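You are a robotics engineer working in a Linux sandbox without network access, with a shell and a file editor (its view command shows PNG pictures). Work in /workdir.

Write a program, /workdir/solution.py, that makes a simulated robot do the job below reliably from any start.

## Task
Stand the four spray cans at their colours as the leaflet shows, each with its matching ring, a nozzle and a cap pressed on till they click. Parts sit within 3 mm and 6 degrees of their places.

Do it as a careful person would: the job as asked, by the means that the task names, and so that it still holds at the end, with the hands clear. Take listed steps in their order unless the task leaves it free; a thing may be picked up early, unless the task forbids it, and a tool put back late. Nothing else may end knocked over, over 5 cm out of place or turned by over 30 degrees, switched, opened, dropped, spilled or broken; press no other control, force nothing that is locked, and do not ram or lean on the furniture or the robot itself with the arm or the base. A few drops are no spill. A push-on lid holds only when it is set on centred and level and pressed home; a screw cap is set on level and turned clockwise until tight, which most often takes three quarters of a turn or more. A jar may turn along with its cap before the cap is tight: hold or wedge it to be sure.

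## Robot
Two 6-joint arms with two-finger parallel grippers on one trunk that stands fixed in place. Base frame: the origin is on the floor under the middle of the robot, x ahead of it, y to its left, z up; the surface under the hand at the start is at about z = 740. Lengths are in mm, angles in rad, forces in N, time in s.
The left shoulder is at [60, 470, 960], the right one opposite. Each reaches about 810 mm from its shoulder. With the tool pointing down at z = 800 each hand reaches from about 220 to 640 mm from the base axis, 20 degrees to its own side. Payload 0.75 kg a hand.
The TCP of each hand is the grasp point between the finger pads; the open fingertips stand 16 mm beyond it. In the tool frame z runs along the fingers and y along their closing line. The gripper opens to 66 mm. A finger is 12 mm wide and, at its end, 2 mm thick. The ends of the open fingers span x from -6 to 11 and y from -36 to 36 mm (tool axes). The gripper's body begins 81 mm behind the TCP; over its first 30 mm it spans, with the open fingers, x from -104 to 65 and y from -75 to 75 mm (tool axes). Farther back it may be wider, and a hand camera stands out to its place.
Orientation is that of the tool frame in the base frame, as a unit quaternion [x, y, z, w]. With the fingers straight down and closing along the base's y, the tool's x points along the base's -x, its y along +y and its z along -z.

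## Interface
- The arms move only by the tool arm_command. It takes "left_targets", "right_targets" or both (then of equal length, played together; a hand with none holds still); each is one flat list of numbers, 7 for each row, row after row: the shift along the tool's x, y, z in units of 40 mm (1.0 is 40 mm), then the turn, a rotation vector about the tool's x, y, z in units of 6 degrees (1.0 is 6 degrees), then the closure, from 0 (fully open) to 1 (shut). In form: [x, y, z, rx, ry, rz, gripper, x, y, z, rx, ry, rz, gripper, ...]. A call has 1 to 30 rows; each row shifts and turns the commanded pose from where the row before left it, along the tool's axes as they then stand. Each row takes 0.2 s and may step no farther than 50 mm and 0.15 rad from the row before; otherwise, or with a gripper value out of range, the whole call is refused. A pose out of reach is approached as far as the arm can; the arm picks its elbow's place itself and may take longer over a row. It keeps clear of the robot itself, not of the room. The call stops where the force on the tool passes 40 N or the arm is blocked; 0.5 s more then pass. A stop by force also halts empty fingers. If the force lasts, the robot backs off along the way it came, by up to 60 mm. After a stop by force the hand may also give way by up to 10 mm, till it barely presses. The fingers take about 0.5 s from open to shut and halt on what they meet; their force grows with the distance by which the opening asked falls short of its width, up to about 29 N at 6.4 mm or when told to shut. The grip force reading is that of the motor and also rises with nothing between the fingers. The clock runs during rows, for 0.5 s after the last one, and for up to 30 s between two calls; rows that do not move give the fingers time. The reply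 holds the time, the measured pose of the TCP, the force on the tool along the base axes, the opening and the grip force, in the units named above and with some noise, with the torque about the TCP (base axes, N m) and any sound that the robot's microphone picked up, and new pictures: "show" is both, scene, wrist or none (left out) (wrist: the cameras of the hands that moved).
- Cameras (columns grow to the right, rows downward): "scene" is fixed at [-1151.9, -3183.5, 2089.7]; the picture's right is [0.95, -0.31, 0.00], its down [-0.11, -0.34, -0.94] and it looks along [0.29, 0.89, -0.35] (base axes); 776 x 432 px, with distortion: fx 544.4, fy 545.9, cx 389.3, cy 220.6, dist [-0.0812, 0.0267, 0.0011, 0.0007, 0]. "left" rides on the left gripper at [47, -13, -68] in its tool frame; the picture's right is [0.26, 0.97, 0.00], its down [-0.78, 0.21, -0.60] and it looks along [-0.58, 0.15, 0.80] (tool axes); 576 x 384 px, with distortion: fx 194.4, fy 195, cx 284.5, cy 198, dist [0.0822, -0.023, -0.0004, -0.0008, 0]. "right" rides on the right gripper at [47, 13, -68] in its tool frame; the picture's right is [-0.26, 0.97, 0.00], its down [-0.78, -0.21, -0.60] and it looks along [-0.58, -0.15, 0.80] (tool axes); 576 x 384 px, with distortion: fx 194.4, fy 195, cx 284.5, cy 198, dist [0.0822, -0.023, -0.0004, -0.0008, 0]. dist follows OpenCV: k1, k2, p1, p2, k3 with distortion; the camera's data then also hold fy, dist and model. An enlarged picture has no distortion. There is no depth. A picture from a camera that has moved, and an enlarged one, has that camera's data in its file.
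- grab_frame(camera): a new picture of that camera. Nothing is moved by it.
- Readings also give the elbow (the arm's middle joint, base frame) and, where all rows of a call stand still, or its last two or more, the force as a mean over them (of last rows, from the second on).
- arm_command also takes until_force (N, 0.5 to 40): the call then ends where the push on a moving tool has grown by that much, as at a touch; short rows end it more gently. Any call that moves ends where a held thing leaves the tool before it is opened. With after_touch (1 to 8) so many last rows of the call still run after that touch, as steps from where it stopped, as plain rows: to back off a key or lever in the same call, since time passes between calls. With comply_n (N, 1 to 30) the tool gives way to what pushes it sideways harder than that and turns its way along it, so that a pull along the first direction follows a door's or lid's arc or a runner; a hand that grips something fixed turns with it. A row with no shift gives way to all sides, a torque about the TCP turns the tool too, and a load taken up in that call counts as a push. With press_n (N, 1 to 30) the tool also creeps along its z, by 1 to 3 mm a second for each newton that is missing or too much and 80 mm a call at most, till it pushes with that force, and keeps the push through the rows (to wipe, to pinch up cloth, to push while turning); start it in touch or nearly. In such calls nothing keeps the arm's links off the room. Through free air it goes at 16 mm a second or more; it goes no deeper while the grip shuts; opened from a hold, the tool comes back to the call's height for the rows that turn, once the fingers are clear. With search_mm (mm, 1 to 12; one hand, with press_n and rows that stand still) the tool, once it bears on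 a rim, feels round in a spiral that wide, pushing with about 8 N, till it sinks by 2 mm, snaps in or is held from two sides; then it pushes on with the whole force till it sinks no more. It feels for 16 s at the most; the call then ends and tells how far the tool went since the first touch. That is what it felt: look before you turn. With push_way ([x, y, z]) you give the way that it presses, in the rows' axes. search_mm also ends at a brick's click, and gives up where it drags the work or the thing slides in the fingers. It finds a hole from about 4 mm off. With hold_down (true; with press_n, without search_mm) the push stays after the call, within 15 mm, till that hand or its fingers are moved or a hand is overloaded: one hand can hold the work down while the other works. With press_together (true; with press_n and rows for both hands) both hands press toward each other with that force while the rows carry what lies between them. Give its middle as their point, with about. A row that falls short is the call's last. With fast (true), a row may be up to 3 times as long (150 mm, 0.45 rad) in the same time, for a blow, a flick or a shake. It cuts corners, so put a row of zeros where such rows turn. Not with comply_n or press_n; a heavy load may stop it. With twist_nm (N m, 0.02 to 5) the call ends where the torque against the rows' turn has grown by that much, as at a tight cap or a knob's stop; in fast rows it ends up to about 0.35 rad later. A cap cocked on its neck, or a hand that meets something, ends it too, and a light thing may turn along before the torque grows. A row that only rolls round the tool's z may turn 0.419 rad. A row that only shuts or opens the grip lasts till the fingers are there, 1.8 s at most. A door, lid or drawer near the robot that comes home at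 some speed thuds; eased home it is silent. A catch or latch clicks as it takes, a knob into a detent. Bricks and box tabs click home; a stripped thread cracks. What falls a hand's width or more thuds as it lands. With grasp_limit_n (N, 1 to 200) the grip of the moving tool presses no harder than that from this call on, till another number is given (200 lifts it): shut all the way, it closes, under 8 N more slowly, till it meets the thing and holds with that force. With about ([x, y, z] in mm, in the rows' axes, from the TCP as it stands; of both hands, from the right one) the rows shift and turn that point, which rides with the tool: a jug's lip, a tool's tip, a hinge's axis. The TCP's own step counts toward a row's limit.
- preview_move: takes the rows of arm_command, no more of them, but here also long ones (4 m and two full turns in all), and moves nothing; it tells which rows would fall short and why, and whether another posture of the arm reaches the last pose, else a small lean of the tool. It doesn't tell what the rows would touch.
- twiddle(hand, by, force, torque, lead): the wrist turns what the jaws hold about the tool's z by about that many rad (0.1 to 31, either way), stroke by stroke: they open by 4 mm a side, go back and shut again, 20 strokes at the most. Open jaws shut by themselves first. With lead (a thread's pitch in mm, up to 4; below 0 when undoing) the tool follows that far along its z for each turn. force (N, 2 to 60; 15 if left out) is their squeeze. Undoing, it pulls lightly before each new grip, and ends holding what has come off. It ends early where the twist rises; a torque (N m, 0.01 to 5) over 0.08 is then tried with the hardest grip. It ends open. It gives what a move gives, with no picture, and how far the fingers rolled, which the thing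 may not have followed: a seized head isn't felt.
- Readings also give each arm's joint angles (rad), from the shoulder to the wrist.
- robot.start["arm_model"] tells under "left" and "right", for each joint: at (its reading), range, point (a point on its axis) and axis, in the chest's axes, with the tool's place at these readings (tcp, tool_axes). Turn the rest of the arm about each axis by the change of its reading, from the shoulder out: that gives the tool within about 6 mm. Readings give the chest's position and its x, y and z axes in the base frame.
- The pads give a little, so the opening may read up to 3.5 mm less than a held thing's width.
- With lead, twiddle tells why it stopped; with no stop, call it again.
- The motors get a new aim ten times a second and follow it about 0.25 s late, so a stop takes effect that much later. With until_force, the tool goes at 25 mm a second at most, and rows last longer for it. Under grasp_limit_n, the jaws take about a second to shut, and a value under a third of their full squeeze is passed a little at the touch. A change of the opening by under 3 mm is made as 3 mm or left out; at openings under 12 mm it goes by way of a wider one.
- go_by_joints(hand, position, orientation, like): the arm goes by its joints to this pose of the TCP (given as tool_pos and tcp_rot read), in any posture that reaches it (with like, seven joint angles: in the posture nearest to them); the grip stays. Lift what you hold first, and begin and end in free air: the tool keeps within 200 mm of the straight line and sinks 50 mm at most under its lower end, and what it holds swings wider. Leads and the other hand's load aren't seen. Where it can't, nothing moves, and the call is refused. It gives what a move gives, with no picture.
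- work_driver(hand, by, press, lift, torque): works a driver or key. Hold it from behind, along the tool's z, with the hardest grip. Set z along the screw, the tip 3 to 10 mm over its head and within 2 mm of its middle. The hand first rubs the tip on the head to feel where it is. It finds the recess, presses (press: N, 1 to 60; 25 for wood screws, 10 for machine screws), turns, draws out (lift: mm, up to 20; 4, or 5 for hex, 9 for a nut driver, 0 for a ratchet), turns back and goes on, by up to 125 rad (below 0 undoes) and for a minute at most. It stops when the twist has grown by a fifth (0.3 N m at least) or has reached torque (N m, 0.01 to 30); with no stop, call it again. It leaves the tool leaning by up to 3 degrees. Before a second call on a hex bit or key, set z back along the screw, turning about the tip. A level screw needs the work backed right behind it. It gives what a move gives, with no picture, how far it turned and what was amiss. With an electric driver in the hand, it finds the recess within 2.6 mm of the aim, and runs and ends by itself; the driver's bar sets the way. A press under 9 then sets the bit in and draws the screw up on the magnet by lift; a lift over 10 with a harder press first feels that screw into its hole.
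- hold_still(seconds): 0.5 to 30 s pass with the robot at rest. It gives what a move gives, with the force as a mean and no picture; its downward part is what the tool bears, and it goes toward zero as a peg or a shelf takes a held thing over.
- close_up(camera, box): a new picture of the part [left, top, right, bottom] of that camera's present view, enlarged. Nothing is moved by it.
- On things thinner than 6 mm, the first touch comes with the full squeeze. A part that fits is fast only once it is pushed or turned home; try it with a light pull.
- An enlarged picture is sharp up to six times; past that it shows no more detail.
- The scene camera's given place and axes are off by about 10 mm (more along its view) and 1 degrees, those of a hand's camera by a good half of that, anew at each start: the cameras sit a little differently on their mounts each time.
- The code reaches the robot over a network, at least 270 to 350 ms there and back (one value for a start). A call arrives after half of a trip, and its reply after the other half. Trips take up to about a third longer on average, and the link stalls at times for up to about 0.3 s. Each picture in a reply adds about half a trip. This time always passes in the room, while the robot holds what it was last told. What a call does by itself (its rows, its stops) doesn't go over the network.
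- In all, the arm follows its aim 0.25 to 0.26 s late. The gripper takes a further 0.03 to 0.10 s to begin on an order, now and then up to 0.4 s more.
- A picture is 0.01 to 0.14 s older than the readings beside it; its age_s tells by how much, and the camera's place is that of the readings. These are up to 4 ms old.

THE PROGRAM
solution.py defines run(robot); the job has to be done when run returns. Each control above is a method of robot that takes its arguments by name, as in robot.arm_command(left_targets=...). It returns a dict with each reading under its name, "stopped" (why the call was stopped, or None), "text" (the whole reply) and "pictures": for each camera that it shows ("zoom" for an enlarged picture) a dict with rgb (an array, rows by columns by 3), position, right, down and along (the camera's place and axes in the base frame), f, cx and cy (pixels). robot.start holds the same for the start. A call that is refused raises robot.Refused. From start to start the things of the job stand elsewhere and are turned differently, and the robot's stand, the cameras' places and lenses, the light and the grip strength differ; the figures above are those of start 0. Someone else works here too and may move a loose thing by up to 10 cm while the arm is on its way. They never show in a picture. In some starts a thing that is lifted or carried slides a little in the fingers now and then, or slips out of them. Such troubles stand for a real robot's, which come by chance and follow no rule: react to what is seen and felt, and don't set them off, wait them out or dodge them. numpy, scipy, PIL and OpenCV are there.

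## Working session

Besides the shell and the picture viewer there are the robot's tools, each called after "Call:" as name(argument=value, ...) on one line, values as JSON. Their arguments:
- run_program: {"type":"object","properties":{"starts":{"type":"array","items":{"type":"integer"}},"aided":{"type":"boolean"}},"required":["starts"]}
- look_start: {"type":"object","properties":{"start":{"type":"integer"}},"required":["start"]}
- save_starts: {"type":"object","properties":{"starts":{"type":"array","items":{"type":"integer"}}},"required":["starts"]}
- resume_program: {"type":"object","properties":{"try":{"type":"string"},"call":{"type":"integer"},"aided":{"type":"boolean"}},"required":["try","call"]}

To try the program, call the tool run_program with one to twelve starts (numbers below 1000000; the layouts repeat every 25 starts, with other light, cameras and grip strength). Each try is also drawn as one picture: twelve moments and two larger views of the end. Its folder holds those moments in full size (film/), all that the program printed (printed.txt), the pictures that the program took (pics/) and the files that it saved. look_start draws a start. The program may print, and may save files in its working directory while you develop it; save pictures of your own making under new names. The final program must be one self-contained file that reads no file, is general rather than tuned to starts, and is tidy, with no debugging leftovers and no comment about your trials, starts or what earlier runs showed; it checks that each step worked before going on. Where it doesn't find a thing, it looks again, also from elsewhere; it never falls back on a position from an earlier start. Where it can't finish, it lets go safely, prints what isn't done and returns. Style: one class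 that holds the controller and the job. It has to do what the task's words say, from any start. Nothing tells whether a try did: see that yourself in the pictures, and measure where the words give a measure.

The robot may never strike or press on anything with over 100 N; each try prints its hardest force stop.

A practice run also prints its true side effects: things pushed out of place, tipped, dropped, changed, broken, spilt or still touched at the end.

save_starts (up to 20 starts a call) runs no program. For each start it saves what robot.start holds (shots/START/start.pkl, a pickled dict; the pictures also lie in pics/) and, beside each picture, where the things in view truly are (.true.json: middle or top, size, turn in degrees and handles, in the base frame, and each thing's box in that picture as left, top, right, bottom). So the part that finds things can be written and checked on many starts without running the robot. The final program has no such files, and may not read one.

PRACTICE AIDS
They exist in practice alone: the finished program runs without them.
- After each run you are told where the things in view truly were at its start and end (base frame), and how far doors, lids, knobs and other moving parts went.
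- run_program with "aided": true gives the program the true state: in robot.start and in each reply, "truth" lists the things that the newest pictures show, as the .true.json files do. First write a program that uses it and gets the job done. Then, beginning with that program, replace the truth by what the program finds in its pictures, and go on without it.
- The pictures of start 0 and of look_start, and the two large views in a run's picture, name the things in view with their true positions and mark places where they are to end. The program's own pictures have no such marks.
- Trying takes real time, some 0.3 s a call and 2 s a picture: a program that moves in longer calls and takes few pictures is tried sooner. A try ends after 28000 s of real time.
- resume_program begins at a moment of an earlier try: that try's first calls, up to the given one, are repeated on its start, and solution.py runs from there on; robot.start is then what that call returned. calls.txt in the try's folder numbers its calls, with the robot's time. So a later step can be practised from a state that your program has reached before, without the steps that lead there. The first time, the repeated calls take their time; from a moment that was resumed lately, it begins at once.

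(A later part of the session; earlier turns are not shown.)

Call:
run_program(starts=[94,97,98,99,104,105,106,107,108,109,110,111])

```text
start 94: the program ran to its end; ended at 1399 s after 701 calls; force stops 0; side effects: none; picture: runs/041_start94/film.png
truly, at the start (base frame, mm): can stand middle [490.0, 50.0, 764.0], turned -90.0 degrees; red spray can middle [420.0, 295.0, 813.0], turned -90.0 degrees; yellow spray can middle [525.0, 409.0, 813.0], turned -67.0 degrees; green spray can middle [538.0, 294.0, 813.0], turned -116.0 degrees; blue spray can middle [443.0, 419.0, 813.0], turned -69.0 degrees; red colour ring middle [385.0, 9.0, 754.0], turned -90.0 degrees; white nozzle middle [308.0, 140.0, 755.0], turned -90.0 degrees; black safety cap middle [365.0, -175.0, 763.0], turned 34.0 degrees; yellow colour ring middle [334.0, 270.0, 754.0], turned 56.0 degrees; white nozzle middle [303.0, 58.0, 755.0], turned -44.0 degrees; black safety cap middle [420.0, -275.0, 763.0], turned -90.0 degrees; green colour ring middle [385.0, -74.0, 754.0], turned -90.0 degrees; white nozzle middle [308.0, 20.0, 755.0], turned -90.0 degrees; black safety cap middle [460.0, -199.0, 763.0], turned 138.0 degrees; blue colour ring middle [367.0, 110.0, 754.0], turned 64.0 degrees; white nozzle middle [308.0, -40.0, 755.0], turned -90.0 degrees
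truly, at the end (base frame, mm): can stand middle [490.0, 50.0, 764.0], turned -90.0 degrees; red spray can middle [500.0, 170.0, 823.0], turned -111.0 degrees; yellow spray can middle [500.0, 90.0, 823.0], turned -76.0 degrees; green spray can middle [499.0, 10.0, 823.0], turned 163.0 degrees; blue spray can middle [501.0, -70.0, 823.0], turned -137.0 degrees; red colour ring middle [500.0, 170.0, 870.0], turned -61.0 degrees; black safety cap middle [501.0, -70.0, 890.0], turned 76.0 degrees; yellow colour ring middle [500.0, 90.0, 870.0], turned -2.0 degrees; white nozzle middle [500.0, 170.0, 890.0], turned -90.0 degrees; black safety cap middle [500.0, 170.0, 890.0], turned -31.0 degrees; green colour ring middle [499.0, 10.0, 870.0], turned -81.0 degrees; black safety cap middle [499.0, 10.0, 890.0], turned -132.0 degrees; blue colour ring middle [501.0, -70.0, 870.0], turned 45.0 degrees; black safety cap middle [500.0, 90.0, 890.0], turned 155.0 degrees
All four cans are complete.

start 97: the program ran to its end; ended at 1367 s after 696 calls; force stops 0; side effects: none; picture: runs/041_start97/film.png
truly, at the start (base frame, mm): can stand middle [497.0, 57.0, 764.0], turned -90.0 degrees; red spray can middle [428.0, 302.0, 813.0], turned -90.0 degrees; green spray can middle [528.0, 302.0, 813.0], turned -90.0 degrees; blue spray can middle [431.0, 420.0, 813.0], turned 135.0 degrees; red colour ring middle [392.0, 17.0, 754.0], turned -90.0 degrees; white nozzle middle [315.0, 148.0, 755.0], turned -90.0 degrees; black safety cap middle [355.0, -171.0, 763.0], turned -159.0 degrees; yellow colour ring middle [372.0, 211.0, 754.0], turned 162.0 degrees; white nozzle middle [331.0, 91.0, 755.0], turned 39.0 degrees; black safety cap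 middle [460.0, -414.0, 755.0], turned -178.0 degrees; green colour ring middle [385.0, -92.0, 754.0], turned -116.0 degrees; white nozzle middle [321.0, 1.0, 755.0], turned -86.0 degrees; black safety cap middle [543.0, -154.0, 763.0], turned 125.0 degrees; blue colour ring middle [392.0, 100.0, 754.0], turned -90.0 degrees; white nozzle middle [315.0, -32.0, 755.0], turned -90.0 degrees; custom can board middle [427.0, 57.0, 744.0], turned -90.0 degrees
truly, at the end (base frame, mm): can stand middle [497.0, 57.0, 764.0], turned -90.0 degrees; red spray can middle [508.0, 176.0, 823.0], turned -120.0 degrees; yellow spray can middle [508.0, 96.0, 823.0], turned 18.0 degrees; green spray can middle [507.0, 16.0, 823.0], turned -58.0 degrees; blue spray can middle [506.0, -63.0, 823.0], turned 126.0 degrees; red colour ring middle [508.0, 176.0, 870.0], turned -71.0 degrees; black safety cap middle [506.0, -63.0, 890.0], turned 150.0 degrees; yellow colour ring middle [508.0, 96.0, 870.0], turned 124.0 degrees; black safety cap middle [508.0, 176.0, 890.0], turned -102.0 degrees; green colour ring middle [507.0, 16.0, 870.0], turned -103.0 degrees; black safety cap middle [507.0, 16.0, 890.0], turned 120.0 degrees; blue colour ring middle [506.0, -63.0, 870.0], turned -110.0 degrees; black safety cap middle [508.0, 96.0, 890.0], turned -25.0 degrees
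All four cans are complete.

start 98: the program ran to its end; ended at 1366 s after 694 calls; force stops 0; side effects: none; picture: runs/041_start98/film.png
truly, at the start (base frame, mm): can stand middle [488.0, -42.0, 764.0], turned -89.0 degrees; red spray can middle [438.0, 198.0, 813.0], turned -61.0 degrees; yellow spray can middle [376.0, 383.0, 805.0], turned 74.0 degrees; green spray can middle [547.0, 214.0, 813.0], turned 106.0 degrees; blue spray can middle [334.0, 235.0, 813.0], turned -62.0 degrees; red colour ring middle [383.0, -84.0, 754.0], turned -89.0 degrees; white nozzle middle [305.0, 46.0, 755.0], turned -89.0 degrees; black safety cap middle [329.0, -271.0, 763.0], turned 119.0 degrees; yellow colour ring middle [353.0, 126.0, 754.0], turned -49.0 degrees; white nozzle middle [305.0, -14.0, 755.0], turned -89.0 degrees; black safety cap middle [434.0, -356.0, 763.0], turned -89.0 degrees; green colour ring middle [384.0, -167.0, 754.0], turned -89.0 degrees; white nozzle middle [306.0, -74.0, 755.0], turned -89.0 degrees; black safety cap middle [472.0, -268.0, 763.0], turned -80.0 degrees; blue colour ring middle [382.0, -1.0, 754.0], turned -89.0 degrees; white nozzle middle [307.0, -134.0, 755.0], turned -89.0 degrees
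truly, at the end (base frame, mm): can stand middle [488.0, -42.0, 764.0], turned -89.0 degrees; red spray can middle [496.0, 77.0, 823.0], turned -42.0 degrees; yellow spray can middle [497.0, -2.0, 823.0], turned 124.0 degrees; green spray can middle [498.0, -82.0, 823.0], turned 65.0 degrees; blue spray can middle [498.0, -162.0, 823.0], turned -93.0 degrees; red colour ring middle [496.0, 77.0, 870.0], turned -69.0 degrees; white nozzle middle [496.0, 77.0, 890.0], turned -90.0 degrees; black safety cap middle [496.0, 77.0, 890.0], turned 108.0 degrees; yellow colour ring middle [497.0, -2.0, 870.0], turned -52.0 degrees; white nozzle middle [497.0, -2.0, 890.0], turned -89.0 degrees; black safety cap middle [498.0, -82.0, 890.0], turned -18.0 degrees; green colour ring middle [498.0, -82.0, 870.0], turned -92.0 degrees; white nozzle middle [498.0, -82.0, 890.0], turned -90.0 degrees; black safety cap middle [497.0, -2.0, 890.0], turned -141.0 degrees; blue colour ring middle [498.0, -162.0, 870.0], turned -119.0 degrees; white nozzle middle [498.0, -162.0, 890.0], turned -90.0 degrees
All four cans are complete.

start 99: the program ran to its end; ended at 1393 s after 710 calls; force stops 0; side effects: none; picture: runs/041_start99/film.png
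truly, at the start (base frame, mm): can stand middle [490.0, 100.0, 764.0], turned -90.0 degrees; red spray can middle [366.0, 299.0, 813.0], turned -56.0 degrees; yellow spray can middle [461.0, 465.0, 813.0], turned -63.0 degrees; green spray can middle [546.0, 349.0, 813.0], turned 95.0 degrees; blue spray can middle [345.0, 392.0, 813.0], turned 58.0 degrees; red colour ring middle [364.0, 40.0, 754.0], turned -114.0 degrees; black safety cap middle [386.0, -145.0, 763.0], turned 24.0 degrees; yellow colour ring middle [385.0, 225.0, 754.0], turned -90.0 degrees; white nozzle middle [308.0, 130.0, 755.0], turned -90.0 degrees; black safety cap middle [437.0, -320.0, 755.0], turned -98.0 degrees; green colour ring middle [339.0, -54.0, 754.0], turned 157.0 degrees; white nozzle middle [308.0, 70.0, 755.0], turned -90.0 degrees; black safety cap middle [560.0, -119.0, 763.0], turned 0.0 degrees; blue colour ring middle [385.0, 142.0, 754.0], turned -90.0 degrees; white nozzle middle [308.0, 10.0, 755.0], turned -90.0 degrees; black safety cap middle [523.0, -273.0, 763.0], turned 98.0 degrees
truly, at the end (base frame, mm): can stand middle [490.0, 100.0, 764.0], turned -90.0 degrees; red spray can middle [500.0, 220.0, 823.0], turned -86.0 degrees; yellow spray can middle [500.0, 139.0, 823.0], turned -114.0 degrees; green spray can middle [500.0, 59.0, 823.0], turned 66.0 degrees; blue spray can middle [500.0, -20.0, 823.0], turned 110.0 degrees; red colour ring middle [500.0, 220.0, 870.0], turned -94.0 degrees; black safety cap middle [500.0, 59.0, 890.0], turned 75.0 degrees; yellow colour ring middle [500.0, 139.0, 870.0], turned -59.0 degrees; black safety cap middle [500.0, 220.0, 890.0], turned -77.0 degrees; green colour ring middle [500.0, 59.0, 870.0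], turned 180.0 degrees; white nozzle middle [500.0, 59.0, 890.0], turned -90.0 degrees; black safety cap middle [500.0, -20.0, 890.0], turned -20.0 degrees; blue colour ring middle [500.0, -20.0, 870.0], turned -168.0 degrees; black safety cap middle [500.0, 139.0, 890.0], turned 157.0 degrees
All four cans are complete.

start 104: the program ran to its end; ended at 1497 s after 770 calls; force stops 0; side effects: none; picture: runs/041_start104/film.png
truly, at the start (base frame, mm): can stand middle [443.0, 100.0, 764.0], turned -91.0 degrees; red spray can middle [376.0, 345.0, 813.0], turned -91.0 degrees; yellow spray can middle [412.0, 441.0, 813.0], turned -114.0 degrees; green spray can middle [510.0, 330.0, 813.0], turned 170.0 degrees; blue spray can middle [299.0, 388.0, 813.0], turned -110.0 degrees; red colour ring middle [338.0, 60.0, 754.0], turned -91.0 degrees; black safety cap middle [297.0, -180.0, 763.0], turned -36.0 degrees; yellow colour ring middle [309.0, 243.0, 754.0], turned -85.0 degrees; black safety cap middle [370.0, -224.0, 763.0], turned -91.0 degrees; green colour ring middle [332.0, -41.0, 754.0], turned -74.0 degrees; black safety cap middle [433.0, -128.0, 763.0], turned -127.0 degrees; blue colour ring middle [324.0, 140.0, 754.0], turned -55.0 degrees; black safety cap middle [469.0, -309.0, 759.0], turned -22.0 degrees; custom can board middle [373.0, 100.0, 744.0], turned -91.0 degrees; custom can leaflet middle [656.0, 85.0, 873.0], turned -91.0 degrees
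truly, at the end (base frame, mm): can stand middle [444.0, 99.0, 764.0], turned -91.0 degrees; red spray can middle [456.0, 219.0, 823.0], turned -121.0 degrees; yellow spray can middle [454.0, 140.0, 823.0], turned -165.0 degrees; green spray can middle [454.0, 59.0, 823.0], turned 138.0 degrees; blue spray can middle [452.0, -21.0, 823.0], turned -81.0 degrees; red colour ring middle [456.0, 219.0, 870.0], turned -61.0 degrees; black safety cap middle [454.0, 59.0, 890.0], turned -97.0 degrees; yellow colour ring middle [454.0, 140.0, 870.0], turned -86.0 degrees; black safety cap middle [454.0, 140.0, 890.0], turned -53.0 degrees; green colour ring middle [454.0, 59.0, 870.0], turned -66.0 degrees; black safety cap middle [452.0, -21.0, 890.0], turned -88.0 degrees; blue colour ring middle [452.0, -21.0, 870.0], turned 24.0 degrees; black safety cap middle [456.0, 219.0, 890.0], turned -22.0 degrees
All four cans are complete.

start 105: the program ran to its end; ended at 1580 s after 802 calls; force stops 0; side effects: none; picture: runs/041_start105/film.png
truly, at the start (base frame, mm): can stand middle [541.0, -49.0, 764.0], turned -92.0 degrees; red spray can middle [512.0, 182.0, 813.0], turned 154.0 degrees; yellow spray can middle [561.0, 325.0, 813.0], turned 55.0 degrees; green spray can middle [593.0, 157.0, 813.0], turned 96.0 degrees; blue spray can middle [433.0, 238.0, 813.0], turned 164.0 degrees; red colour ring middle [434.0, -86.0, 754.0], turned -92.0 degrees; white nozzle middle [362.0, 47.0, 755.0], turned -92.0 degrees; black safety cap middle [395.0, -240.0, 763.0], turned -102.0 degrees; yellow colour ring middle [425.0, 126.0, 754.0], turned 75.0 degrees; white nozzle middle [376.0, -8.0, 755.0], turned 46.0 degrees; black safety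 cap middle [481.0, -401.0, 763.0], turned -106.0 degrees; green colour ring middle [432.0, -169.0, 754.0], turned -92.0 degrees; white nozzle middle [358.0, -73.0, 755.0], turned -92.0 degrees; black safety cap middle [575.0, -264.0, 763.0], turned -32.0 degrees; blue colour ring middle [437.0, -3.0, 754.0], turned -92.0 degrees; white nozzle middle [356.0, -133.0, 755.0], turned -92.0 degrees
truly, at the end (base frame, mm): can stand middle [540.0, -49.0, 764.0], turned -92.0 degrees; red spray can middle [554.0, 71.0, 823.0], turned 72.0 degrees; yellow spray can middle [551.0, -9.0, 823.0], turned 93.0 degrees; green spray can middle [549.0, -88.0, 823.0], turned 105.0 degrees; blue spray can middle [547.0, -168.0, 823.0], turned 143.0 degrees; red colour ring middle [554.0, 71.0, 870.0], turned -74.0 degrees; black safety cap middle [549.0, -88.0, 890.0], turned -174.0 degrees; yellow colour ring middle [551.0, -9.0, 870.0], turned 150.0 degrees; black safety cap middle [547.0, -168.0, 890.0], turned -128.0 degrees; green colour ring middle [549.0, -88.0, 870.0], turned -131.0 degrees; black safety cap middle [551.0, -9.0, 890.0], turned -84.0 degrees; blue colour ring middle [547.0, -168.0, 870.0], turned -112.0 degrees; white nozzle middle [547.0, -168.0, 890.0], turned -92.0 degrees; black safety cap middle [554.0, 71.0, 890.0], turned 91.0 degrees
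All four cans are complete.

start 106: the program ran to its end; ended at 1523 s after 757 calls; force stops 0; side effects: none; picture: runs/041_start106/film.png
truly, at the start (base frame, mm): can stand middle [440.0, 50.0, 764.0], turned -90.0 degrees; red spray can middle [304.0, 248.0, 813.0], turned 104.0 degrees; yellow spray can middle [449.0, 540.0, 766.0], turned -1.0 degrees; green spray can middle [453.0, 262.0, 813.0], turned -172.0 degrees; blue spray can middle [349.0, 428.0, 813.0], turned -150.0 degrees; red colour ring middle [335.0, 9.0, 754.0], turned -90.0 degrees; white nozzle middle [258.0, 140.0, 755.0], turned -90.0 degrees; black safety cap middle [293.0, -225.0, 763.0], turned 23.0 degrees; yellow colour ring middle [335.0, 175.0, 754.0], turned -90.0 degrees; white nozzle middle [273.0, 103.0, 755.0], turned 135.0 degrees; black safety cap middle [405.0, -271.0, 763.0], turned -136.0 degrees; green colour ring middle [324.0, -67.0, 754.0], turned -36.0 degrees; black safety cap middle [433.0, -169.0, 763.0], turned 110.0 degrees; blue colour ring middle [335.0, 92.0, 754.0], turned -90.0 degrees; black safety cap middle [440.0, -356.0, 759.0], turned -21.0 degrees; custom can board middle [370.0, 50.0, 744.0], turned -90.0 degrees
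truly, at the end (base frame, mm): can stand middle [440.0, 50.0, 764.0], turned -90.0 degrees; red spray can middle [450.0, 170.0, 823.0], turned 94.0 degrees; yellow spray can middle [450.0, 89.0, 823.0], turned -116.0 degrees; green spray can middle [450.0, 9.0, 823.0], turned 138.0 degrees; blue spray can middle [450.0, -71.0, 823.0], turned -179.0 degrees; red colour ring middle [450.0, 170.0, 870.0], turned -70.0 degrees; white nozzle middle [450.0, 170.0, 890.0], turned -91.0 degrees; black safety cap middle [450.0, 89.0, 890.0], turned -8.0 degrees; yellow colour ring middle [450.0, 89.0, 870.0], turned -120.0 degrees; black safety cap middle [450.0, -71.0, 890.0], turned -80.0 degrees; green colour ring middle [450.0, 9.0, 870.0], turned -27.0 degrees; black safety cap middle [450.0, 9.0, 890.0], turned 80.0 degrees; blue colour ring middle [450.0, -71.0, 870.0], turned -99.0 degrees; black safety cap middle [450.0, 170.0, 890.0], turned 126.0 degrees
All four cans are complete.

start 107: the program ran to its end; ended at 1587 s after 782 calls; force stops 0; side effects: none; picture: runs/041_start107/film.png
truly, at the start (base frame, mm): can stand middle [599.0, 39.0, 764.0], turned -90.0 degrees; red spray can middle [470.0, 249.0, 813.0], turned -97.0 degrees; yellow spray can middle [534.0, 474.0, 805.0], turned -40.0 degrees; green spray can middle [600.0, 270.0, 813.0], turned -37.0 degrees; blue spray can middle [452.0, 383.0, 813.0], turned -2.0 degrees; red colour ring middle [494.0, -2.0, 754.0], turned -90.0 degrees; white nozzle middle [418.0, 130.0, 755.0], turned -90.0 degrees; black safety cap middle [501.0, -232.0, 763.0], turned -73.0 degrees; yellow colour ring middle [495.0, 164.0, 754.0], turned -90.0 degrees; white nozzle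 middle [418.0, 70.0, 755.0], turned -90.0 degrees; green colour ring middle [469.0, -128.0, 754.0], turned 50.0 degrees; white nozzle middle [419.0, 33.0, 755.0], turned -78.0 degrees; black safety cap middle [652.0, -178.0, 763.0], turned -108.0 degrees; white nozzle middle [417.0, -50.0, 755.0], turned -90.0 degrees; black safety cap middle [618.0, -366.0, 759.0], turned -23.0 degrees; custom can board middle [529.0, 39.0, 744.0], turned -90.0 degrees
truly, at the end (base frame, mm): can stand middle [599.0, 38.0, 764.0], turned -90.0 degrees; red spray can middle [610.0, 158.0, 823.0], turned -146.0 degrees; yellow spray can middle [610.0, 79.0, 823.0], turned -9.0 degrees; green spray can middle [608.0, -2.0, 823.0], turned 32.0 degrees; blue spray can middle [607.0, -81.0, 823.0], turned 159.0 degrees; red colour ring middle [610.0, 158.0, 870.0], turned -71.0 degrees; white nozzle middle [610.0, 158.0, 890.0], turned -91.0 degrees; black safety cap middle [607.0, -81.0, 890.0], turned 27.0 degrees; yellow colour ring middle [610.0, 79.0, 870.0], turned -144.0 degrees; black safety cap middle [610.0, 79.0, 890.0], turned 97.0 degrees; green colour ring middle [608.0, -2.0, 870.0], turned 129.0 degrees; black safety cap middle [608.0, -2.0, 890.0], turned -126.0 degrees; blue colour ring middle [607.0, -81.0, 870.0], turned -96.0 degrees; black safety cap middle [610.0, 158.0, 890.0], turned 9.0 degrees
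All four cans are complete.

start 108: the program ran to its end; ended at 1425 s after 724 calls; force stops 0; side effects: none; picture: runs/041_start108/film.png
truly, at the start (base frame, mm): can stand middle [540.0, -50.0, 764.0], turned -90.0 degrees; red spray can middle [470.0, 195.0, 813.0], turned -90.0 degrees; yellow spray can middle [569.0, 430.0, 766.0], turned -175.0 degrees; green spray can middle [603.0, 199.0, 813.0], turned 98.0 degrees; blue spray can middle [461.0, 447.0, 766.0], turned -2.0 degrees; red colour ring middle [435.0, -91.0, 754.0], turned -90.0 degrees; white nozzle middle [377.0, 15.0, 755.0], turned 164.0 degrees; black safety cap middle [487.0, -287.0, 763.0], turned 30.0 degrees; yellow colour ring middle [392.0, 147.0, 754.0], turned -40.0 degrees; white nozzle middle [358.0, -20.0, 755.0], turned -90.0 degrees; black safety cap middle [476.0, -354.0, 763.0], turned 44.0 degrees; green colour ring middle [431.0, -196.0, 754.0], turned -135.0 degrees; white nozzle middle [358.0, -80.0, 755.0], turned -90.0 degrees; black safety cap middle [624.0, -290.0, 763.0], turned -95.0 degrees; blue colour ring middle [435.0, -8.0, 754.0], turned -90.0 degrees; white nozzle middle [358.0, -140.0, 755.0], turned -90.0 degrees
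truly, at the end (base frame, mm): can stand middle [540.0, -50.0, 764.0], turned -90.0 degrees; red spray can middle [549.0, 69.0, 823.0], turned -129.0 degrees; yellow spray can middle [549.0, -11.0, 823.0], turned 21.0 degrees; green spray can middle [549.0, -91.0, 823.0], turned 59.0 degrees; blue spray can middle [549.0, -170.0, 823.0], turned -132.0 degrees; red colour ring middle [549.0, 69.0, 870.0], turned -69.0 degrees; black safety cap middle [549.0, -11.0, 890.0], turned 118.0 degrees; yellow colour ring middle [549.0, -11.0, 870.0], turned -130.0 degrees; black safety cap middle [549.0, -91.0, 890.0], turned 16.0 degrees; green colour ring middle [549.0, -91.0, 870.0], turned -175.0 degrees; black safety cap middle [549.0, 69.0, 890.0], turned -75.0 degrees; blue colour ring middle [549.0, -170.0, 870.0], turned -108.0 degrees; white nozzle middle [549.0, -170.0, 890.0], turned -90.0 degrees; black safety cap middle [549.0, -170.0, 890.0], turned -145.0 degrees
All four cans are complete.

start 109: the program ran to its end; ended at 1495 s after 739 calls; force stops 0; side effects: none; picture: runs/041_start109/film.png
truly, at the start (base frame, mm): can stand middle [490.0, -50.0, 764.0], turned -90.0 degrees; red spray can middle [324.0, 155.0, 813.0], turned -115.0 degrees; yellow spray can middle [457.0, 272.0, 813.0], turned -97.0 degrees; green spray can middle [511.0, 165.0, 813.0], turned 120.0 degrees; blue spray can middle [326.0, 236.0, 813.0], turned 70.0 degrees; red colour ring middle [385.0, -91.0, 754.0], turned -90.0 degrees; white nozzle middle [308.0, 40.0, 755.0], turned -90.0 degrees; black safety cap middle [433.0, -293.0, 763.0], turned 52.0 degrees; yellow colour ring middle [385.0, 75.0, 754.0], turned -90.0 degrees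; white nozzle middle [308.0, -20.0, 755.0], turned -90.0 degrees; black safety cap middle [455.0, -398.0, 763.0], turned -42.0 degrees; green colour ring middle [332.0, -253.0, 754.0], turned 151.0 degrees; white nozzle middle [308.0, -80.0, 755.0], turned -90.0 degrees; black safety cap middle [542.0, -295.0, 763.0], turned -118.0 degrees; blue colour ring middle [385.0, -8.0, 754.0], turned -90.0 degrees; white nozzle middle [308.0, -140.0, 755.0], turned -90.0 degrees
truly, at the end (base frame, mm): can stand middle [490.0, -50.0, 764.0], turned -90.0 degrees; red spray can middle [501.0, 69.0, 823.0], turned 144.0 degrees; yellow spray can middle [499.0, -11.0, 823.0], turned -66.0 degrees; green spray can middle [500.0, -91.0, 823.0], turned 70.0 degrees; blue spray can middle [500.0, -170.0, 823.0], turned 40.0 degrees; red colour ring middle [501.0, 69.0, 870.0], turned -71.0 degrees; black safety cap middle [501.0, 69.0, 890.0], turned 171.0 degrees; yellow colour ring middle [499.0, -11.0, 870.0], turned -168.0 degrees; black safety cap middle [500.0, -91.0, 890.0], turned -62.0 degrees; green colour ring middle [500.0, -91.0, 870.0], turned -152.0 degrees; black safety cap middle [499.0, -11.0, 890.0], turned -147.0 degrees; blue colour ring middle [500.0, -170.0, 870.0], turned -109.0 degrees; black safety cap middle [500.0, -170.0, 890.0], turned -162.0 degrees
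All four cans are complete.

start 110: the program ran to its end; ended at 1660 s after 817 calls; force stops 0; side effects: none; picture: runs/041_start110/film.png
truly, at the start (base frame, mm): can stand middle [591.0, -48.0, 764.0], turned -91.0 degrees; red spray can middle [527.0, 199.0, 813.0], turned -91.0 degrees; yellow spray can middle [594.0, 448.0, 766.0], turned -179.0 degrees; green spray can middle [654.0, 231.0, 813.0], turned -119.0 degrees; blue spray can middle [435.0, 374.0, 805.0], turned 175.0 degrees; red colour ring middle [466.0, -87.0, 754.0], turned -107.0 degrees; white nozzle middle [419.0, 36.0, 755.0], turned 115.0 degrees; black safety cap middle [449.0, -322.0, 763.0], turned 39.0 degrees; yellow colour ring middle [444.0, 121.0, 754.0], turned -33.0 degrees; white nozzle middle [410.0, -13.0, 755.0], turned -91.0 degrees; black safety cap middle [526.0, -360.0, 763.0], turned -68.0 degrees; green colour ring middle [458.0, -209.0, 754.0], turned 63.0 degrees; white nozzle middle [408.0, -73.0, 755.0], turned -91.0 degrees; black safety cap middle [639.0, -300.0, 763.0], turned -19.0 degrees; blue colour ring middle [487.0, -3.0, 754.0], turned -91.0 degrees; white nozzle middle [407.0, -133.0, 755.0], turned -91.0 degrees
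truly, at the end (base frame, mm): can stand middle [590.0, -48.0, 764.0], turned -91.0 degrees; red spray can middle [603.0, 71.0, 823.0], turned -54.0 degrees; yellow spray can middle [601.0, -9.0, 823.0], turned 60.0 degrees; green spray can middle [599.0, -88.0, 823.0], turned -122.0 degrees; blue spray can middle [598.0, -168.0, 823.0], turned 123.0 degrees; red colour ring middle [603.0, 71.0, 870.0], turned -99.0 degrees; black safety cap middle [603.0, 71.0, 890.0], turned 55.0 degrees; yellow colour ring middle [601.0, -9.0, 870.0], turned -56.0 degrees; black safety cap middle [599.0, -88.0, 890.0], turned 50.0 degrees; green colour ring middle [599.0, -88.0, 870.0], turned 141.0 degrees; black safety cap middle [601.0, -9.0, 890.0], turned 27.0 degrees; blue colour ring middle [598.0, -168.0, 870.0], turned -112.0 degrees; white nozzle middle [598.0, -168.0, 890.0], turned -91.0 degrees; black safety cap middle [598.0, -168.0, 890.0], turned -124.0 degrees
All four cans are complete.

start 111: the program ran to its end; ended at 1639 s after 830 calls; force stops 0; side effects: none; picture: runs/041_start111/film.png
truly, at the start (base frame, mm): can stand middle [532.0, -57.0, 764.0], turned -91.0 degrees; red spray can middle [347.0, 163.0, 813.0], turned 66.0 degrees; yellow spray can middle [481.0, 276.0, 813.0], turned 108.0 degrees; green spray can middle [526.0, 170.0, 813.0], turned 172.0 degrees; blue spray can middle [343.0, 434.0, 766.0], turned 180.0 degrees; red colour ring middle [385.0, -91.0, 754.0], turned -90.0 degrees; white nozzle middle [308.0, 40.0, 755.0], turned -90.0 degrees; black safety cap middle [371.0, -319.0, 763.0], turned -80.0 degrees; yellow colour ring middle [385.0, 75.0, 754.0], turned -90.0 degrees; white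 nozzle middle [318.0, -15.0, 755.0], turned 29.0 degrees; black safety cap middle [420.0, -375.0, 763.0], turned -90.0 degrees; green colour ring middle [366.0, -210.0, 754.0], turned -62.0 degrees; white nozzle middle [316.0, -90.0, 755.0], turned -57.0 degrees; black safety cap middle [568.0, -292.0, 763.0], turned -19.0 degrees; blue colour ring middle [408.0, -6.0, 754.0], turned 95.0 degrees; white nozzle middle [308.0, -140.0, 755.0], turned -90.0 degrees
truly, at the end (base frame, mm): can stand middle [532.0, -57.0, 764.0], turned -91.0 degrees; red spray can middle [544.0, 63.0, 823.0], turned 35.0 degrees; yellow spray can middle [543.0, -17.0, 823.0], turned 167.0 degrees; green spray can middle [542.0, -97.0, 823.0], turned 142.0 degrees; blue spray can middle [541.0, -177.0, 823.0], turned -44.0 degrees; red colour ring middle [544.0, 63.0, 870.0], turned -60.0 degrees; white nozzle middle [544.0, 63.0, 890.0], turned -90.0 degrees; black safety cap middle [544.0, 63.0, 890.0], turned -59.0 degrees; yellow colour ring middle [543.0, -17.0, 870.0], turned -128.0 degrees; white nozzle middle [543.0, -17.0, 890.0], turned -90.0 degrees; black safety cap middle [542.0, -97.0, 890.0], turned 10.0 degrees; green colour ring middle [542.0, -97.0, 870.0], turned 14.0 degrees; white nozzle middle [542.0, -97.0, 890.0], turned -94.0 degrees; black safety cap middle [543.0, -17.0, 890.0], turned -40.0 degrees; blue colour ring middle [541.0, -177.0, 870.0], turned 74.0 degrees; white nozzle middle [541.0, -177.0, 890.0], turned -90.0 degrees
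All four cans are complete.
```

```bash
cd /workdir && md5sum solution.py /tmp/solution_final_c.py && ls runs/041_start94 runs/041_start94/film && head -c 900 runs/041_start94/calls.txt && echo && for r in runs/041_*; do echo "$r | $(tail -n 3 $r/printed.txt | tr '\n' ' ' | cut -c1-120) | thud $(grep -c -i thud $r/calls.txt) snap $(grep -c -i -E 'snap|click' $r/calls.txt) stopped $(grep -c -i stopped $r/calls.txt) frames $(grep -c grab_frame $r/calls.txt) closeups $(grep -c close_up $r/calls.txt)"; done
```

```text
444d35e60611b1de2e8d4bb689285313  solution.py
444d35e60611b1de2e8d4bb689285313  /tmp/solution_final_c.py
runs/041_start94:
calls.txt
film
film.png
pics
printed.txt
solution.py

runs/041_start94/film:
00_0s.png
01_31s.png
02_74s.png
03_148s.png
04_230s.png
05_320s.png
06_494s.png
07_679s.png
08_837s.png
09_980s.png
10_1217s.png
11_1399s.png
1 2.9 s go_by_joints
2 4.0 s arm_command
3 5.6 s go_by_joints
4 5.9 s grab_frame
5 8.0 s go_by_joints
6 8.3 s grab_frame
7 10.2 s go_by_joints
8 10.6 s grab_frame
9 12.9 s go_by_joints
10 13.2 s grab_frame
11 16.0 s go_by_joints
12 16.4 s grab_frame
13 18.5 s go_by_joints
14 18.9 s grab_frame
15 20.8 s go_by_joints
16 21.1 s grab_frame
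17 23.3 s go_by_joints
18 23.8 s grab_frame
19 26.2 s go_by_joints
20 26.6 s grab_frame
21 28.9 s go_by_joints
22 29.3 s grab_frame
23 31.0 s go_by_joints
24 31.4 s grab_frame
25 33.4 s go_by_joints
26 33.8 s grab_frame
27 36.2 s go_by_joints
28 36.5 s grab_frame
29 38.5 s go_by_joints
30 38.9 s grab_frame
31 41.4 s go_by_joints
32 41.8 s grab_frame
33 45.1 s go_by_joints
34 46.2 s arm_command
35 48.2 s go_by_joints
36 48.6 s grab_frame
37 50.6 s go_by_joints
38 51.0 s grab_frame
39 53.0 s go_by_joints
40 53.3 s grab_frame
41 55.6 s go_by_joints
42 56.0 s 
runs/041_start104 | All four cans are complete.  | thud 0 snap 0 stopped 0 frames 40 closeups 60
runs/041_start105 | All four cans are complete.  | thud 0 snap 0 stopped 0 frames 70 closeups 55
runs/041_start106 | All four cans are complete.  | thud 0 snap 0 stopped 0 frames 39 closeups 58
runs/041_start107 | All four cans are complete.  | thud 0 snap 0 stopped 0 frames 69 closeups 54
runs/041_start108 | All four cans are complete.  | thud 0 snap 0 stopped 0 frames 41 closeups 52
runs/041_start109 | All four cans are complete.  | thud 0 snap 0 stopped 0 frames 70 closeups 51
runs/041_start110 | All four cans are complete.  | thud 0 snap 0 stopped 0 frames 70 closeups 57
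runs/041_start111 | All four cans are complete.  | thud 0 snap 0 stopped 0 frames 70 closeups 58
runs/041_start94 | All four cans are complete.  | thud 0 snap 0 stopped 0 frames 39 closeups 53
runs/041_start97 | All four cans are complete.  | thud 0 snap 0 stopped 0 frames 39 closeups 53
runs/041_start98 | All four cans are complete.  | thud 0 snap 0 stopped 0 frames 41 closeups 50
runs/041_start99 | All four cans are complete.  | thud 0 snap 0 stopped 0 frames 41 closeups 52
```

View /workdir/runs/041_start111/film.png

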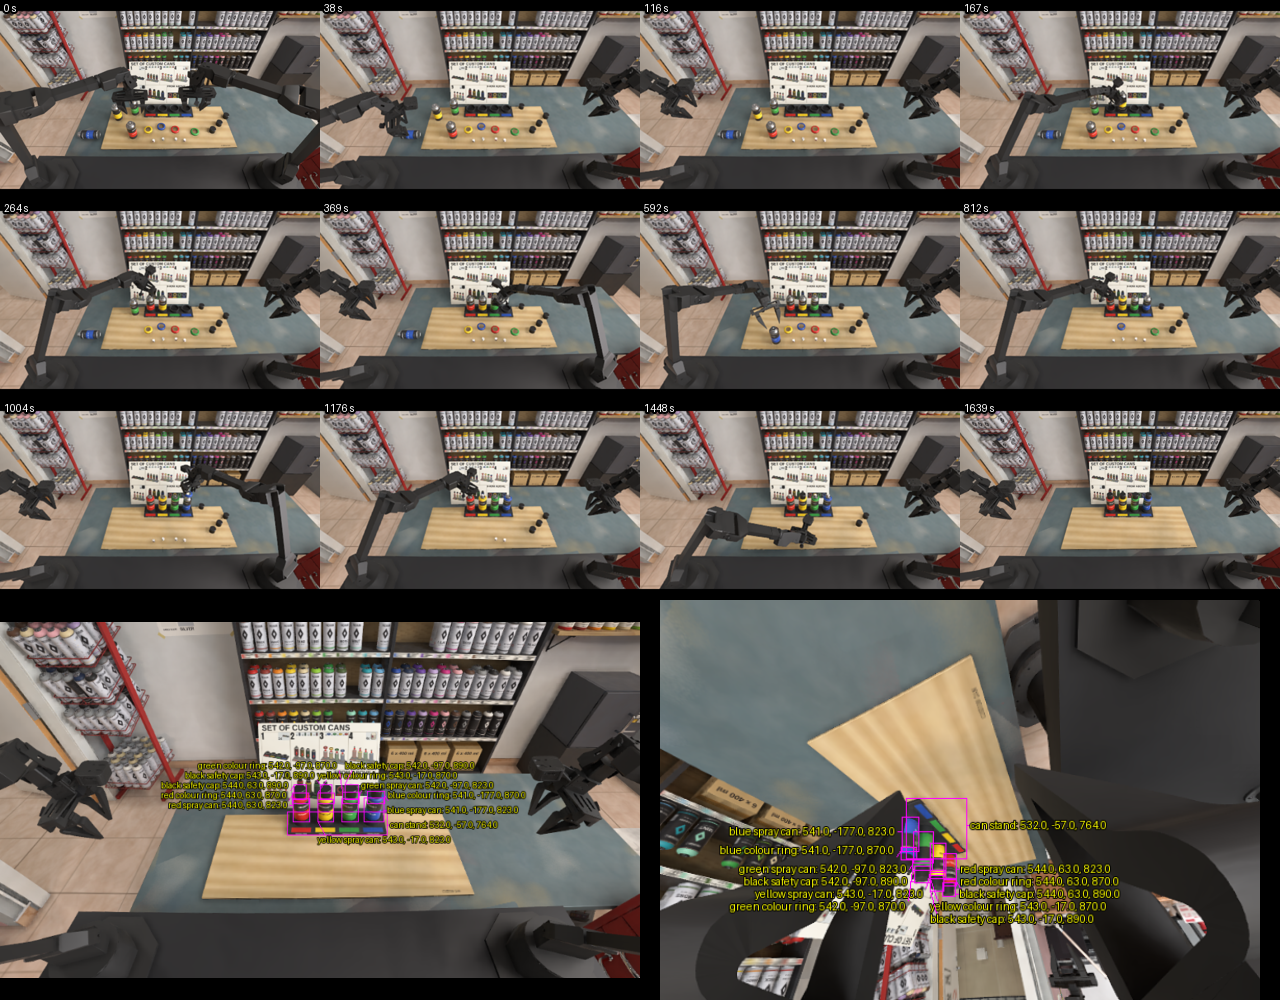

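```bash
cd /workdir && ls runs/041_start111/pics | head -8; ls runs/041_start111/pics | wc -l; python3 - <<'E'
import glob,cv2,numpy as np
S=[94,97,98,99,104,105,106,107,108,109,110,111]
tiles=[]
for s in S:
    f=sorted(glob.glob(f'runs/041_start{s}/film/*.png'))[-1]
    im=cv2.imread(f); h,w=im.shape[:2]
    c=im[int(.33*h):int(.68*h),int(.33*w):int(.72*w)]
    c=cv2.resize(c,(600,int(600*c.shape[0]/c.shape[1])),interpolation=cv2.INTER_CUBIC)
    cv2.putText(c,str(s),(5,24),0,0.8,(0,255,255),2); tiles.append(c)
print(im.shape,tiles[0].shape)
cv2.imwrite('/tmp/ends41.png',np.vstack([np.hstack(tiles[i:i+3]) for i in range(0,12,3)]))
for s in S:
    L=[l.split() for l in open(f'runs/041_start{s}/calls.txt')]
    g=[int(l[0]) for l in L if l[3]=='grab_frame']
    runs=[];cur=[g[0]]
    for n in g[1:]:
        if n-cur[-1]<=5: cur.append(n)
        else: runs.append(cur);cur=[n]
    runs.append(cur)
    print(s,[(r[0],len(r),L[r[0]-1][1]) for r in runs if len(r)>8], 'other',{l[3] for l in L}, 'extra words',{' '.join(l[4:]) for l in L})
E
```

```text
000_left.json
000_left.png
000_right.json
000_right.png
000_scene.json
000_scene.png
005_left.json
005_left.png
262
(400, 640, 3) (337, 600, 3)
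94 [(4, 30, '5.9')] other {'go_by_joints', 'arm_command', 'grab_frame', 'close_up'} extra words {''}
97 [(4, 30, '6.0')] other {'go_by_joints', 'arm_command', 'grab_frame', 'close_up'} extra words {''}
98 [(4, 30, '6.3')] other {'go_by_joints', 'arm_command', 'grab_frame', 'close_up'} extra words {''}
99 [(4, 30, '5.8')] other {'go_by_joints', 'arm_command', 'grab_frame', 'close_up'} extra words {''}
104 [(4, 30, '5.6')] other {'go_by_joints', 'arm_command', 'grab_frame', 'close_up'} extra words {''}
105 [(4, 30, '6.3'), (615, 30, '1232.2')] other {'go_by_joints', 'arm_command', 'grab_frame', 'close_up'} extra words {''}
106 [(4, 30, '6.3')] other {'go_by_joints', 'arm_command', 'grab_frame', 'close_up'} extra words {''}
107 [(4, 30, '6.3'), (506, 30, '1038.6')] other {'go_by_joints', 'arm_command', 'grab_frame', 'close_up'} extra words {''}
108 [(4, 30, '6.2')] other {'go_by_joints', 'arm_command', 'grab_frame', 'close_up'} extra words {''}
109 [(4, 30, '6.6'), (266, 30, '533.0')] other {'go_by_joints', 'arm_command', 'grab_frame', 'close_up'} extra words {''}
110 [(4, 30, '6.5'), (386, 30, '794.6')] other {'go_by_joints', 'arm_command', 'grab_frame', 'close_up'} extra words {''}
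111 [(4, 30, '6.5'), (216, 30, '421.7')] other {'go_by_joints', 'arm_command', 'grab_frame', 'close_up'} extra words {''}
```

View /tmp/ends41.png

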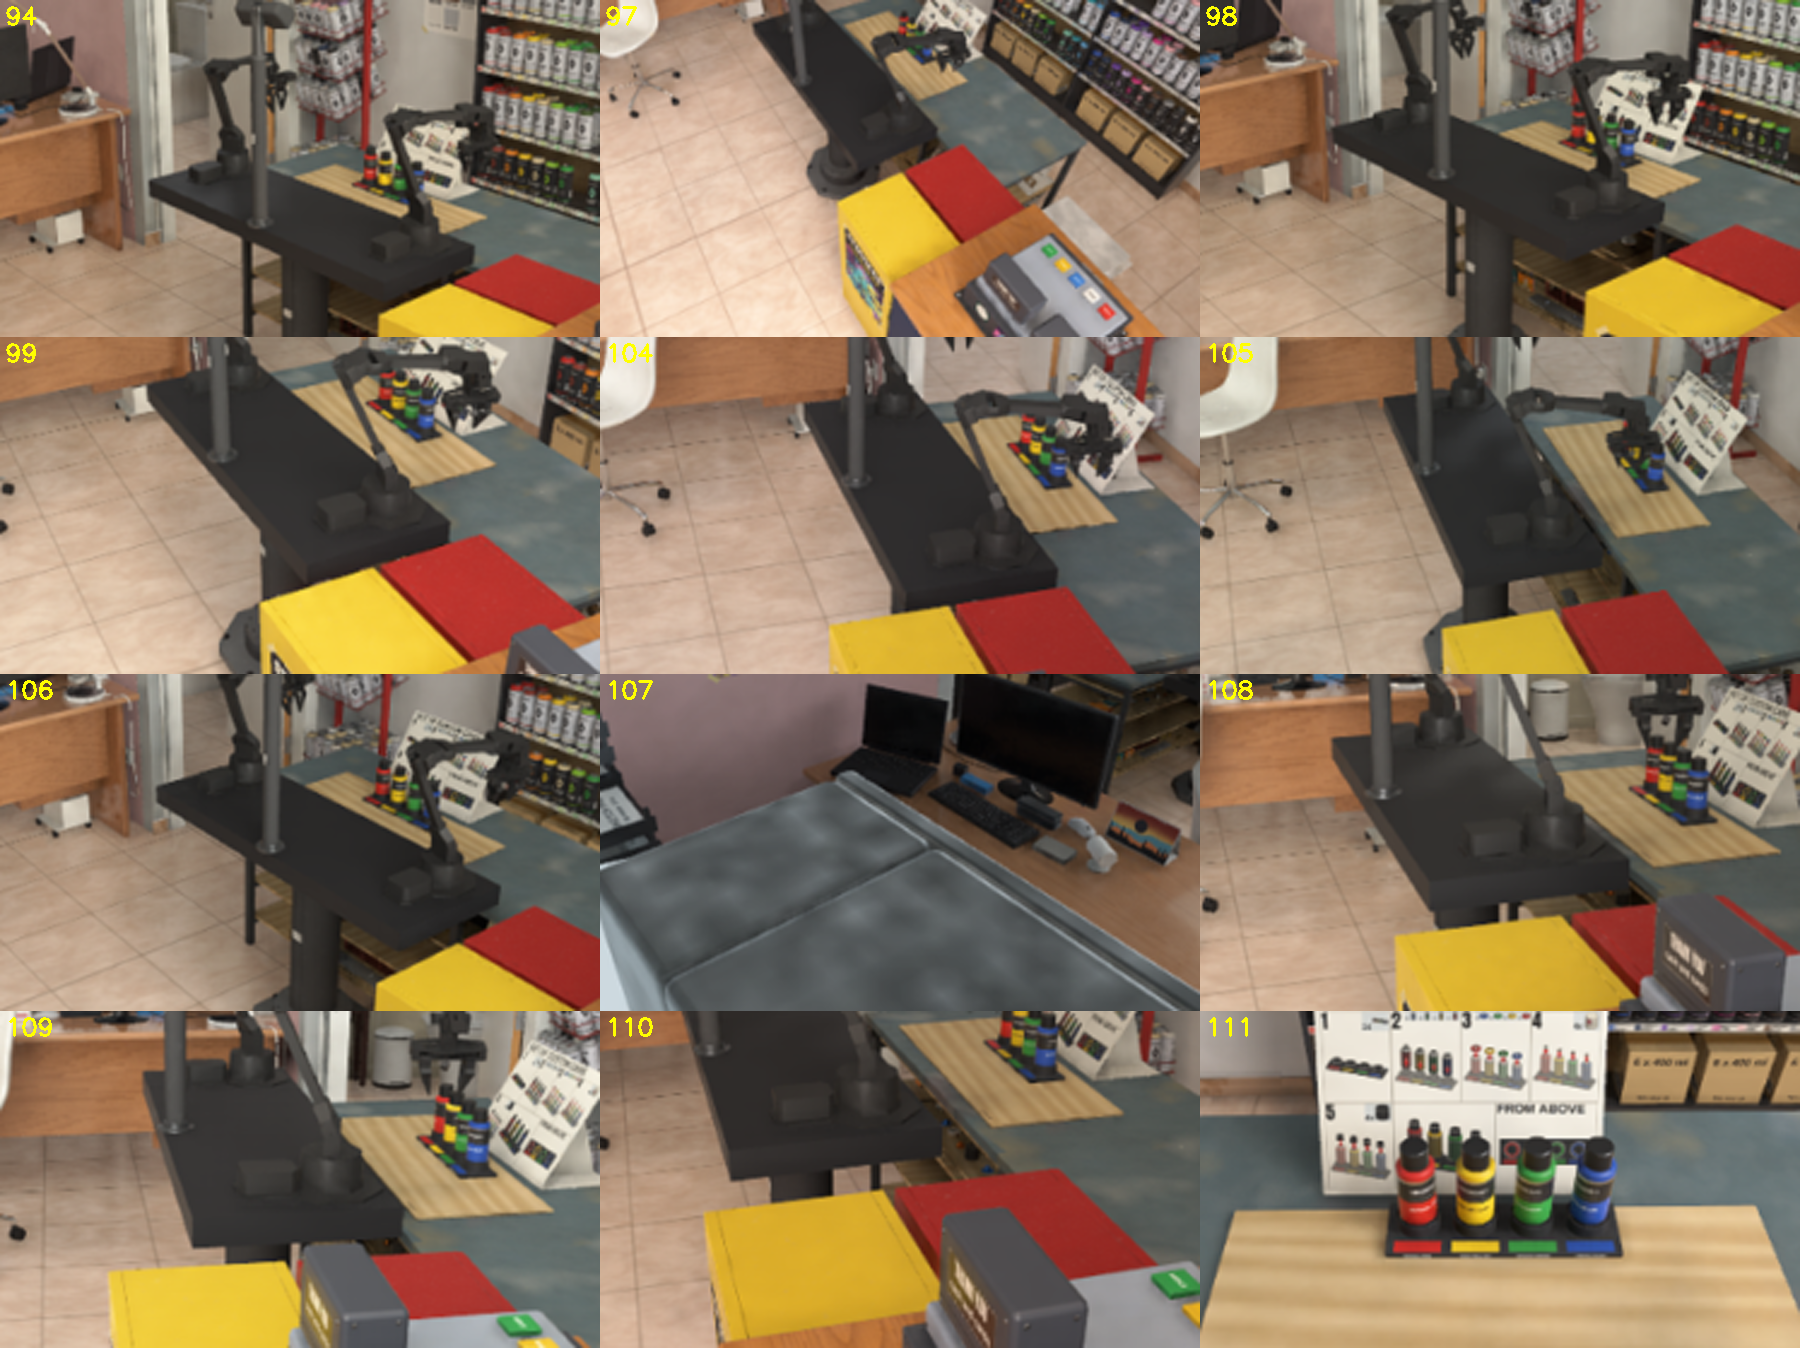

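```bash
cd /workdir && python3 - <<'E'
import glob,cv2,os,numpy as np
def pics(s): return sorted(glob.glob(f'runs/041_start{s}/pics/*.png'),key=lambda f:int(os.path.basename(f).split('_')[0]))
def num(f): return int(os.path.basename(f).split('_')[0])
def tile(f,s):
    im=cv2.resize(cv2.imread(f),(420,280),interpolation=cv2.INTER_AREA)
    cv2.putText(im,f'{s} {os.path.basename(f)[:-4]}',(4,20),0,0.6,(0,255,255),2); return im
rows=[]
for s,c in ((105,615),(107,506),(109,266),(110,386),(111,216)):
    P=[f for f in pics(s) if num(f)<=c][-4:]
    print(s,c,[os.path.basename(f) for f in P],[os.path.basename(f) for f in pics(s) if num(f)>c][:1])
    L=[l.split() for l in open(f'runs/041_start{s}/calls.txt')]
    print('   ',' '.join(f'{l[0]}:{l[3][:3]}' for l in L[c-22:c]))
    rows.append(np.hstack([tile(f,s) for f in P]))
cv2.imwrite('/tmp/before41.png',np.vstack(rows))
im=cv2.imread('runs/041_start98/film.png'); h=im.shape[0]
last=np.hstack([tile(f,98) for f in pics(98)[-3:]])
cv2.imwrite('/tmp/end98.png',np.vstack([im[int(.6*h):,:1260],last]))
E
```

```text
105 615 ['575_zoom.png', '594_zoom.png', '610_zoom.png', '611_zoom.png'] ['634_zoom.png']
    594:arm 595:arm 596:arm 597:arm 598:arm 599:arm 600:arm 601:arm 602:arm 603:arm 604:arm 605:arm 606:arm 607:arm 608:arm 609:go_ 610:arm 611:clo 612:go_ 613:arm 614:go_ 615:gra
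107 506 ['462_zoom.png', '483_zoom.png', '496_zoom.png', '497_zoom.png'] ['516_zoom.png']
    485:arm 486:clo 487:clo 488:arm 489:arm 490:arm 491:arm 492:arm 493:arm 494:arm 495:arm 496:arm 497:arm 498:arm 499:arm 500:arm 501:go_ 502:arm 503:clo 504:arm 505:go_ 506:gra
109 266 ['236_zoom.png', '242_zoom.png', '251_left.png', '264_zoom.png'] ['269_zoom.png']
    245:arm 246:arm 247:arm 248:arm 249:arm 250:arm 251:arm 252:arm 253:arm 254:arm 255:arm 256:clo 257:arm 258:arm 259:go_ 260:arm 261:clo 262:arm 263:go_ 264:arm 265:go_ 266:gra
110 386 ['339_zoom.png', '364_zoom.png', '376_zoom.png', '377_zoom.png'] ['397_zoom.png']
    365:arm 366:arm 367:arm 368:arm 369:arm 370:arm 371:arm 372:arm 373:arm 374:arm 375:arm 376:arm 377:arm 378:arm 379:go_ 380:arm 381:clo 382:arm 383:go_ 384:arm 385:go_ 386:gra
111 216 ['181_left.png', '195_zoom.png', '200_zoom.png', '211_right.png'] ['217_right.png']
    195:arm 196:arm 197:arm 198:clo 199:go_ 200:arm 201:go_ 202:arm 203:clo 204:arm 205:arm 206:arm 207:arm 208:arm 209:go_ 210:arm 211:arm 212:arm 213:arm 214:arm 215:go_ 216:gra
```

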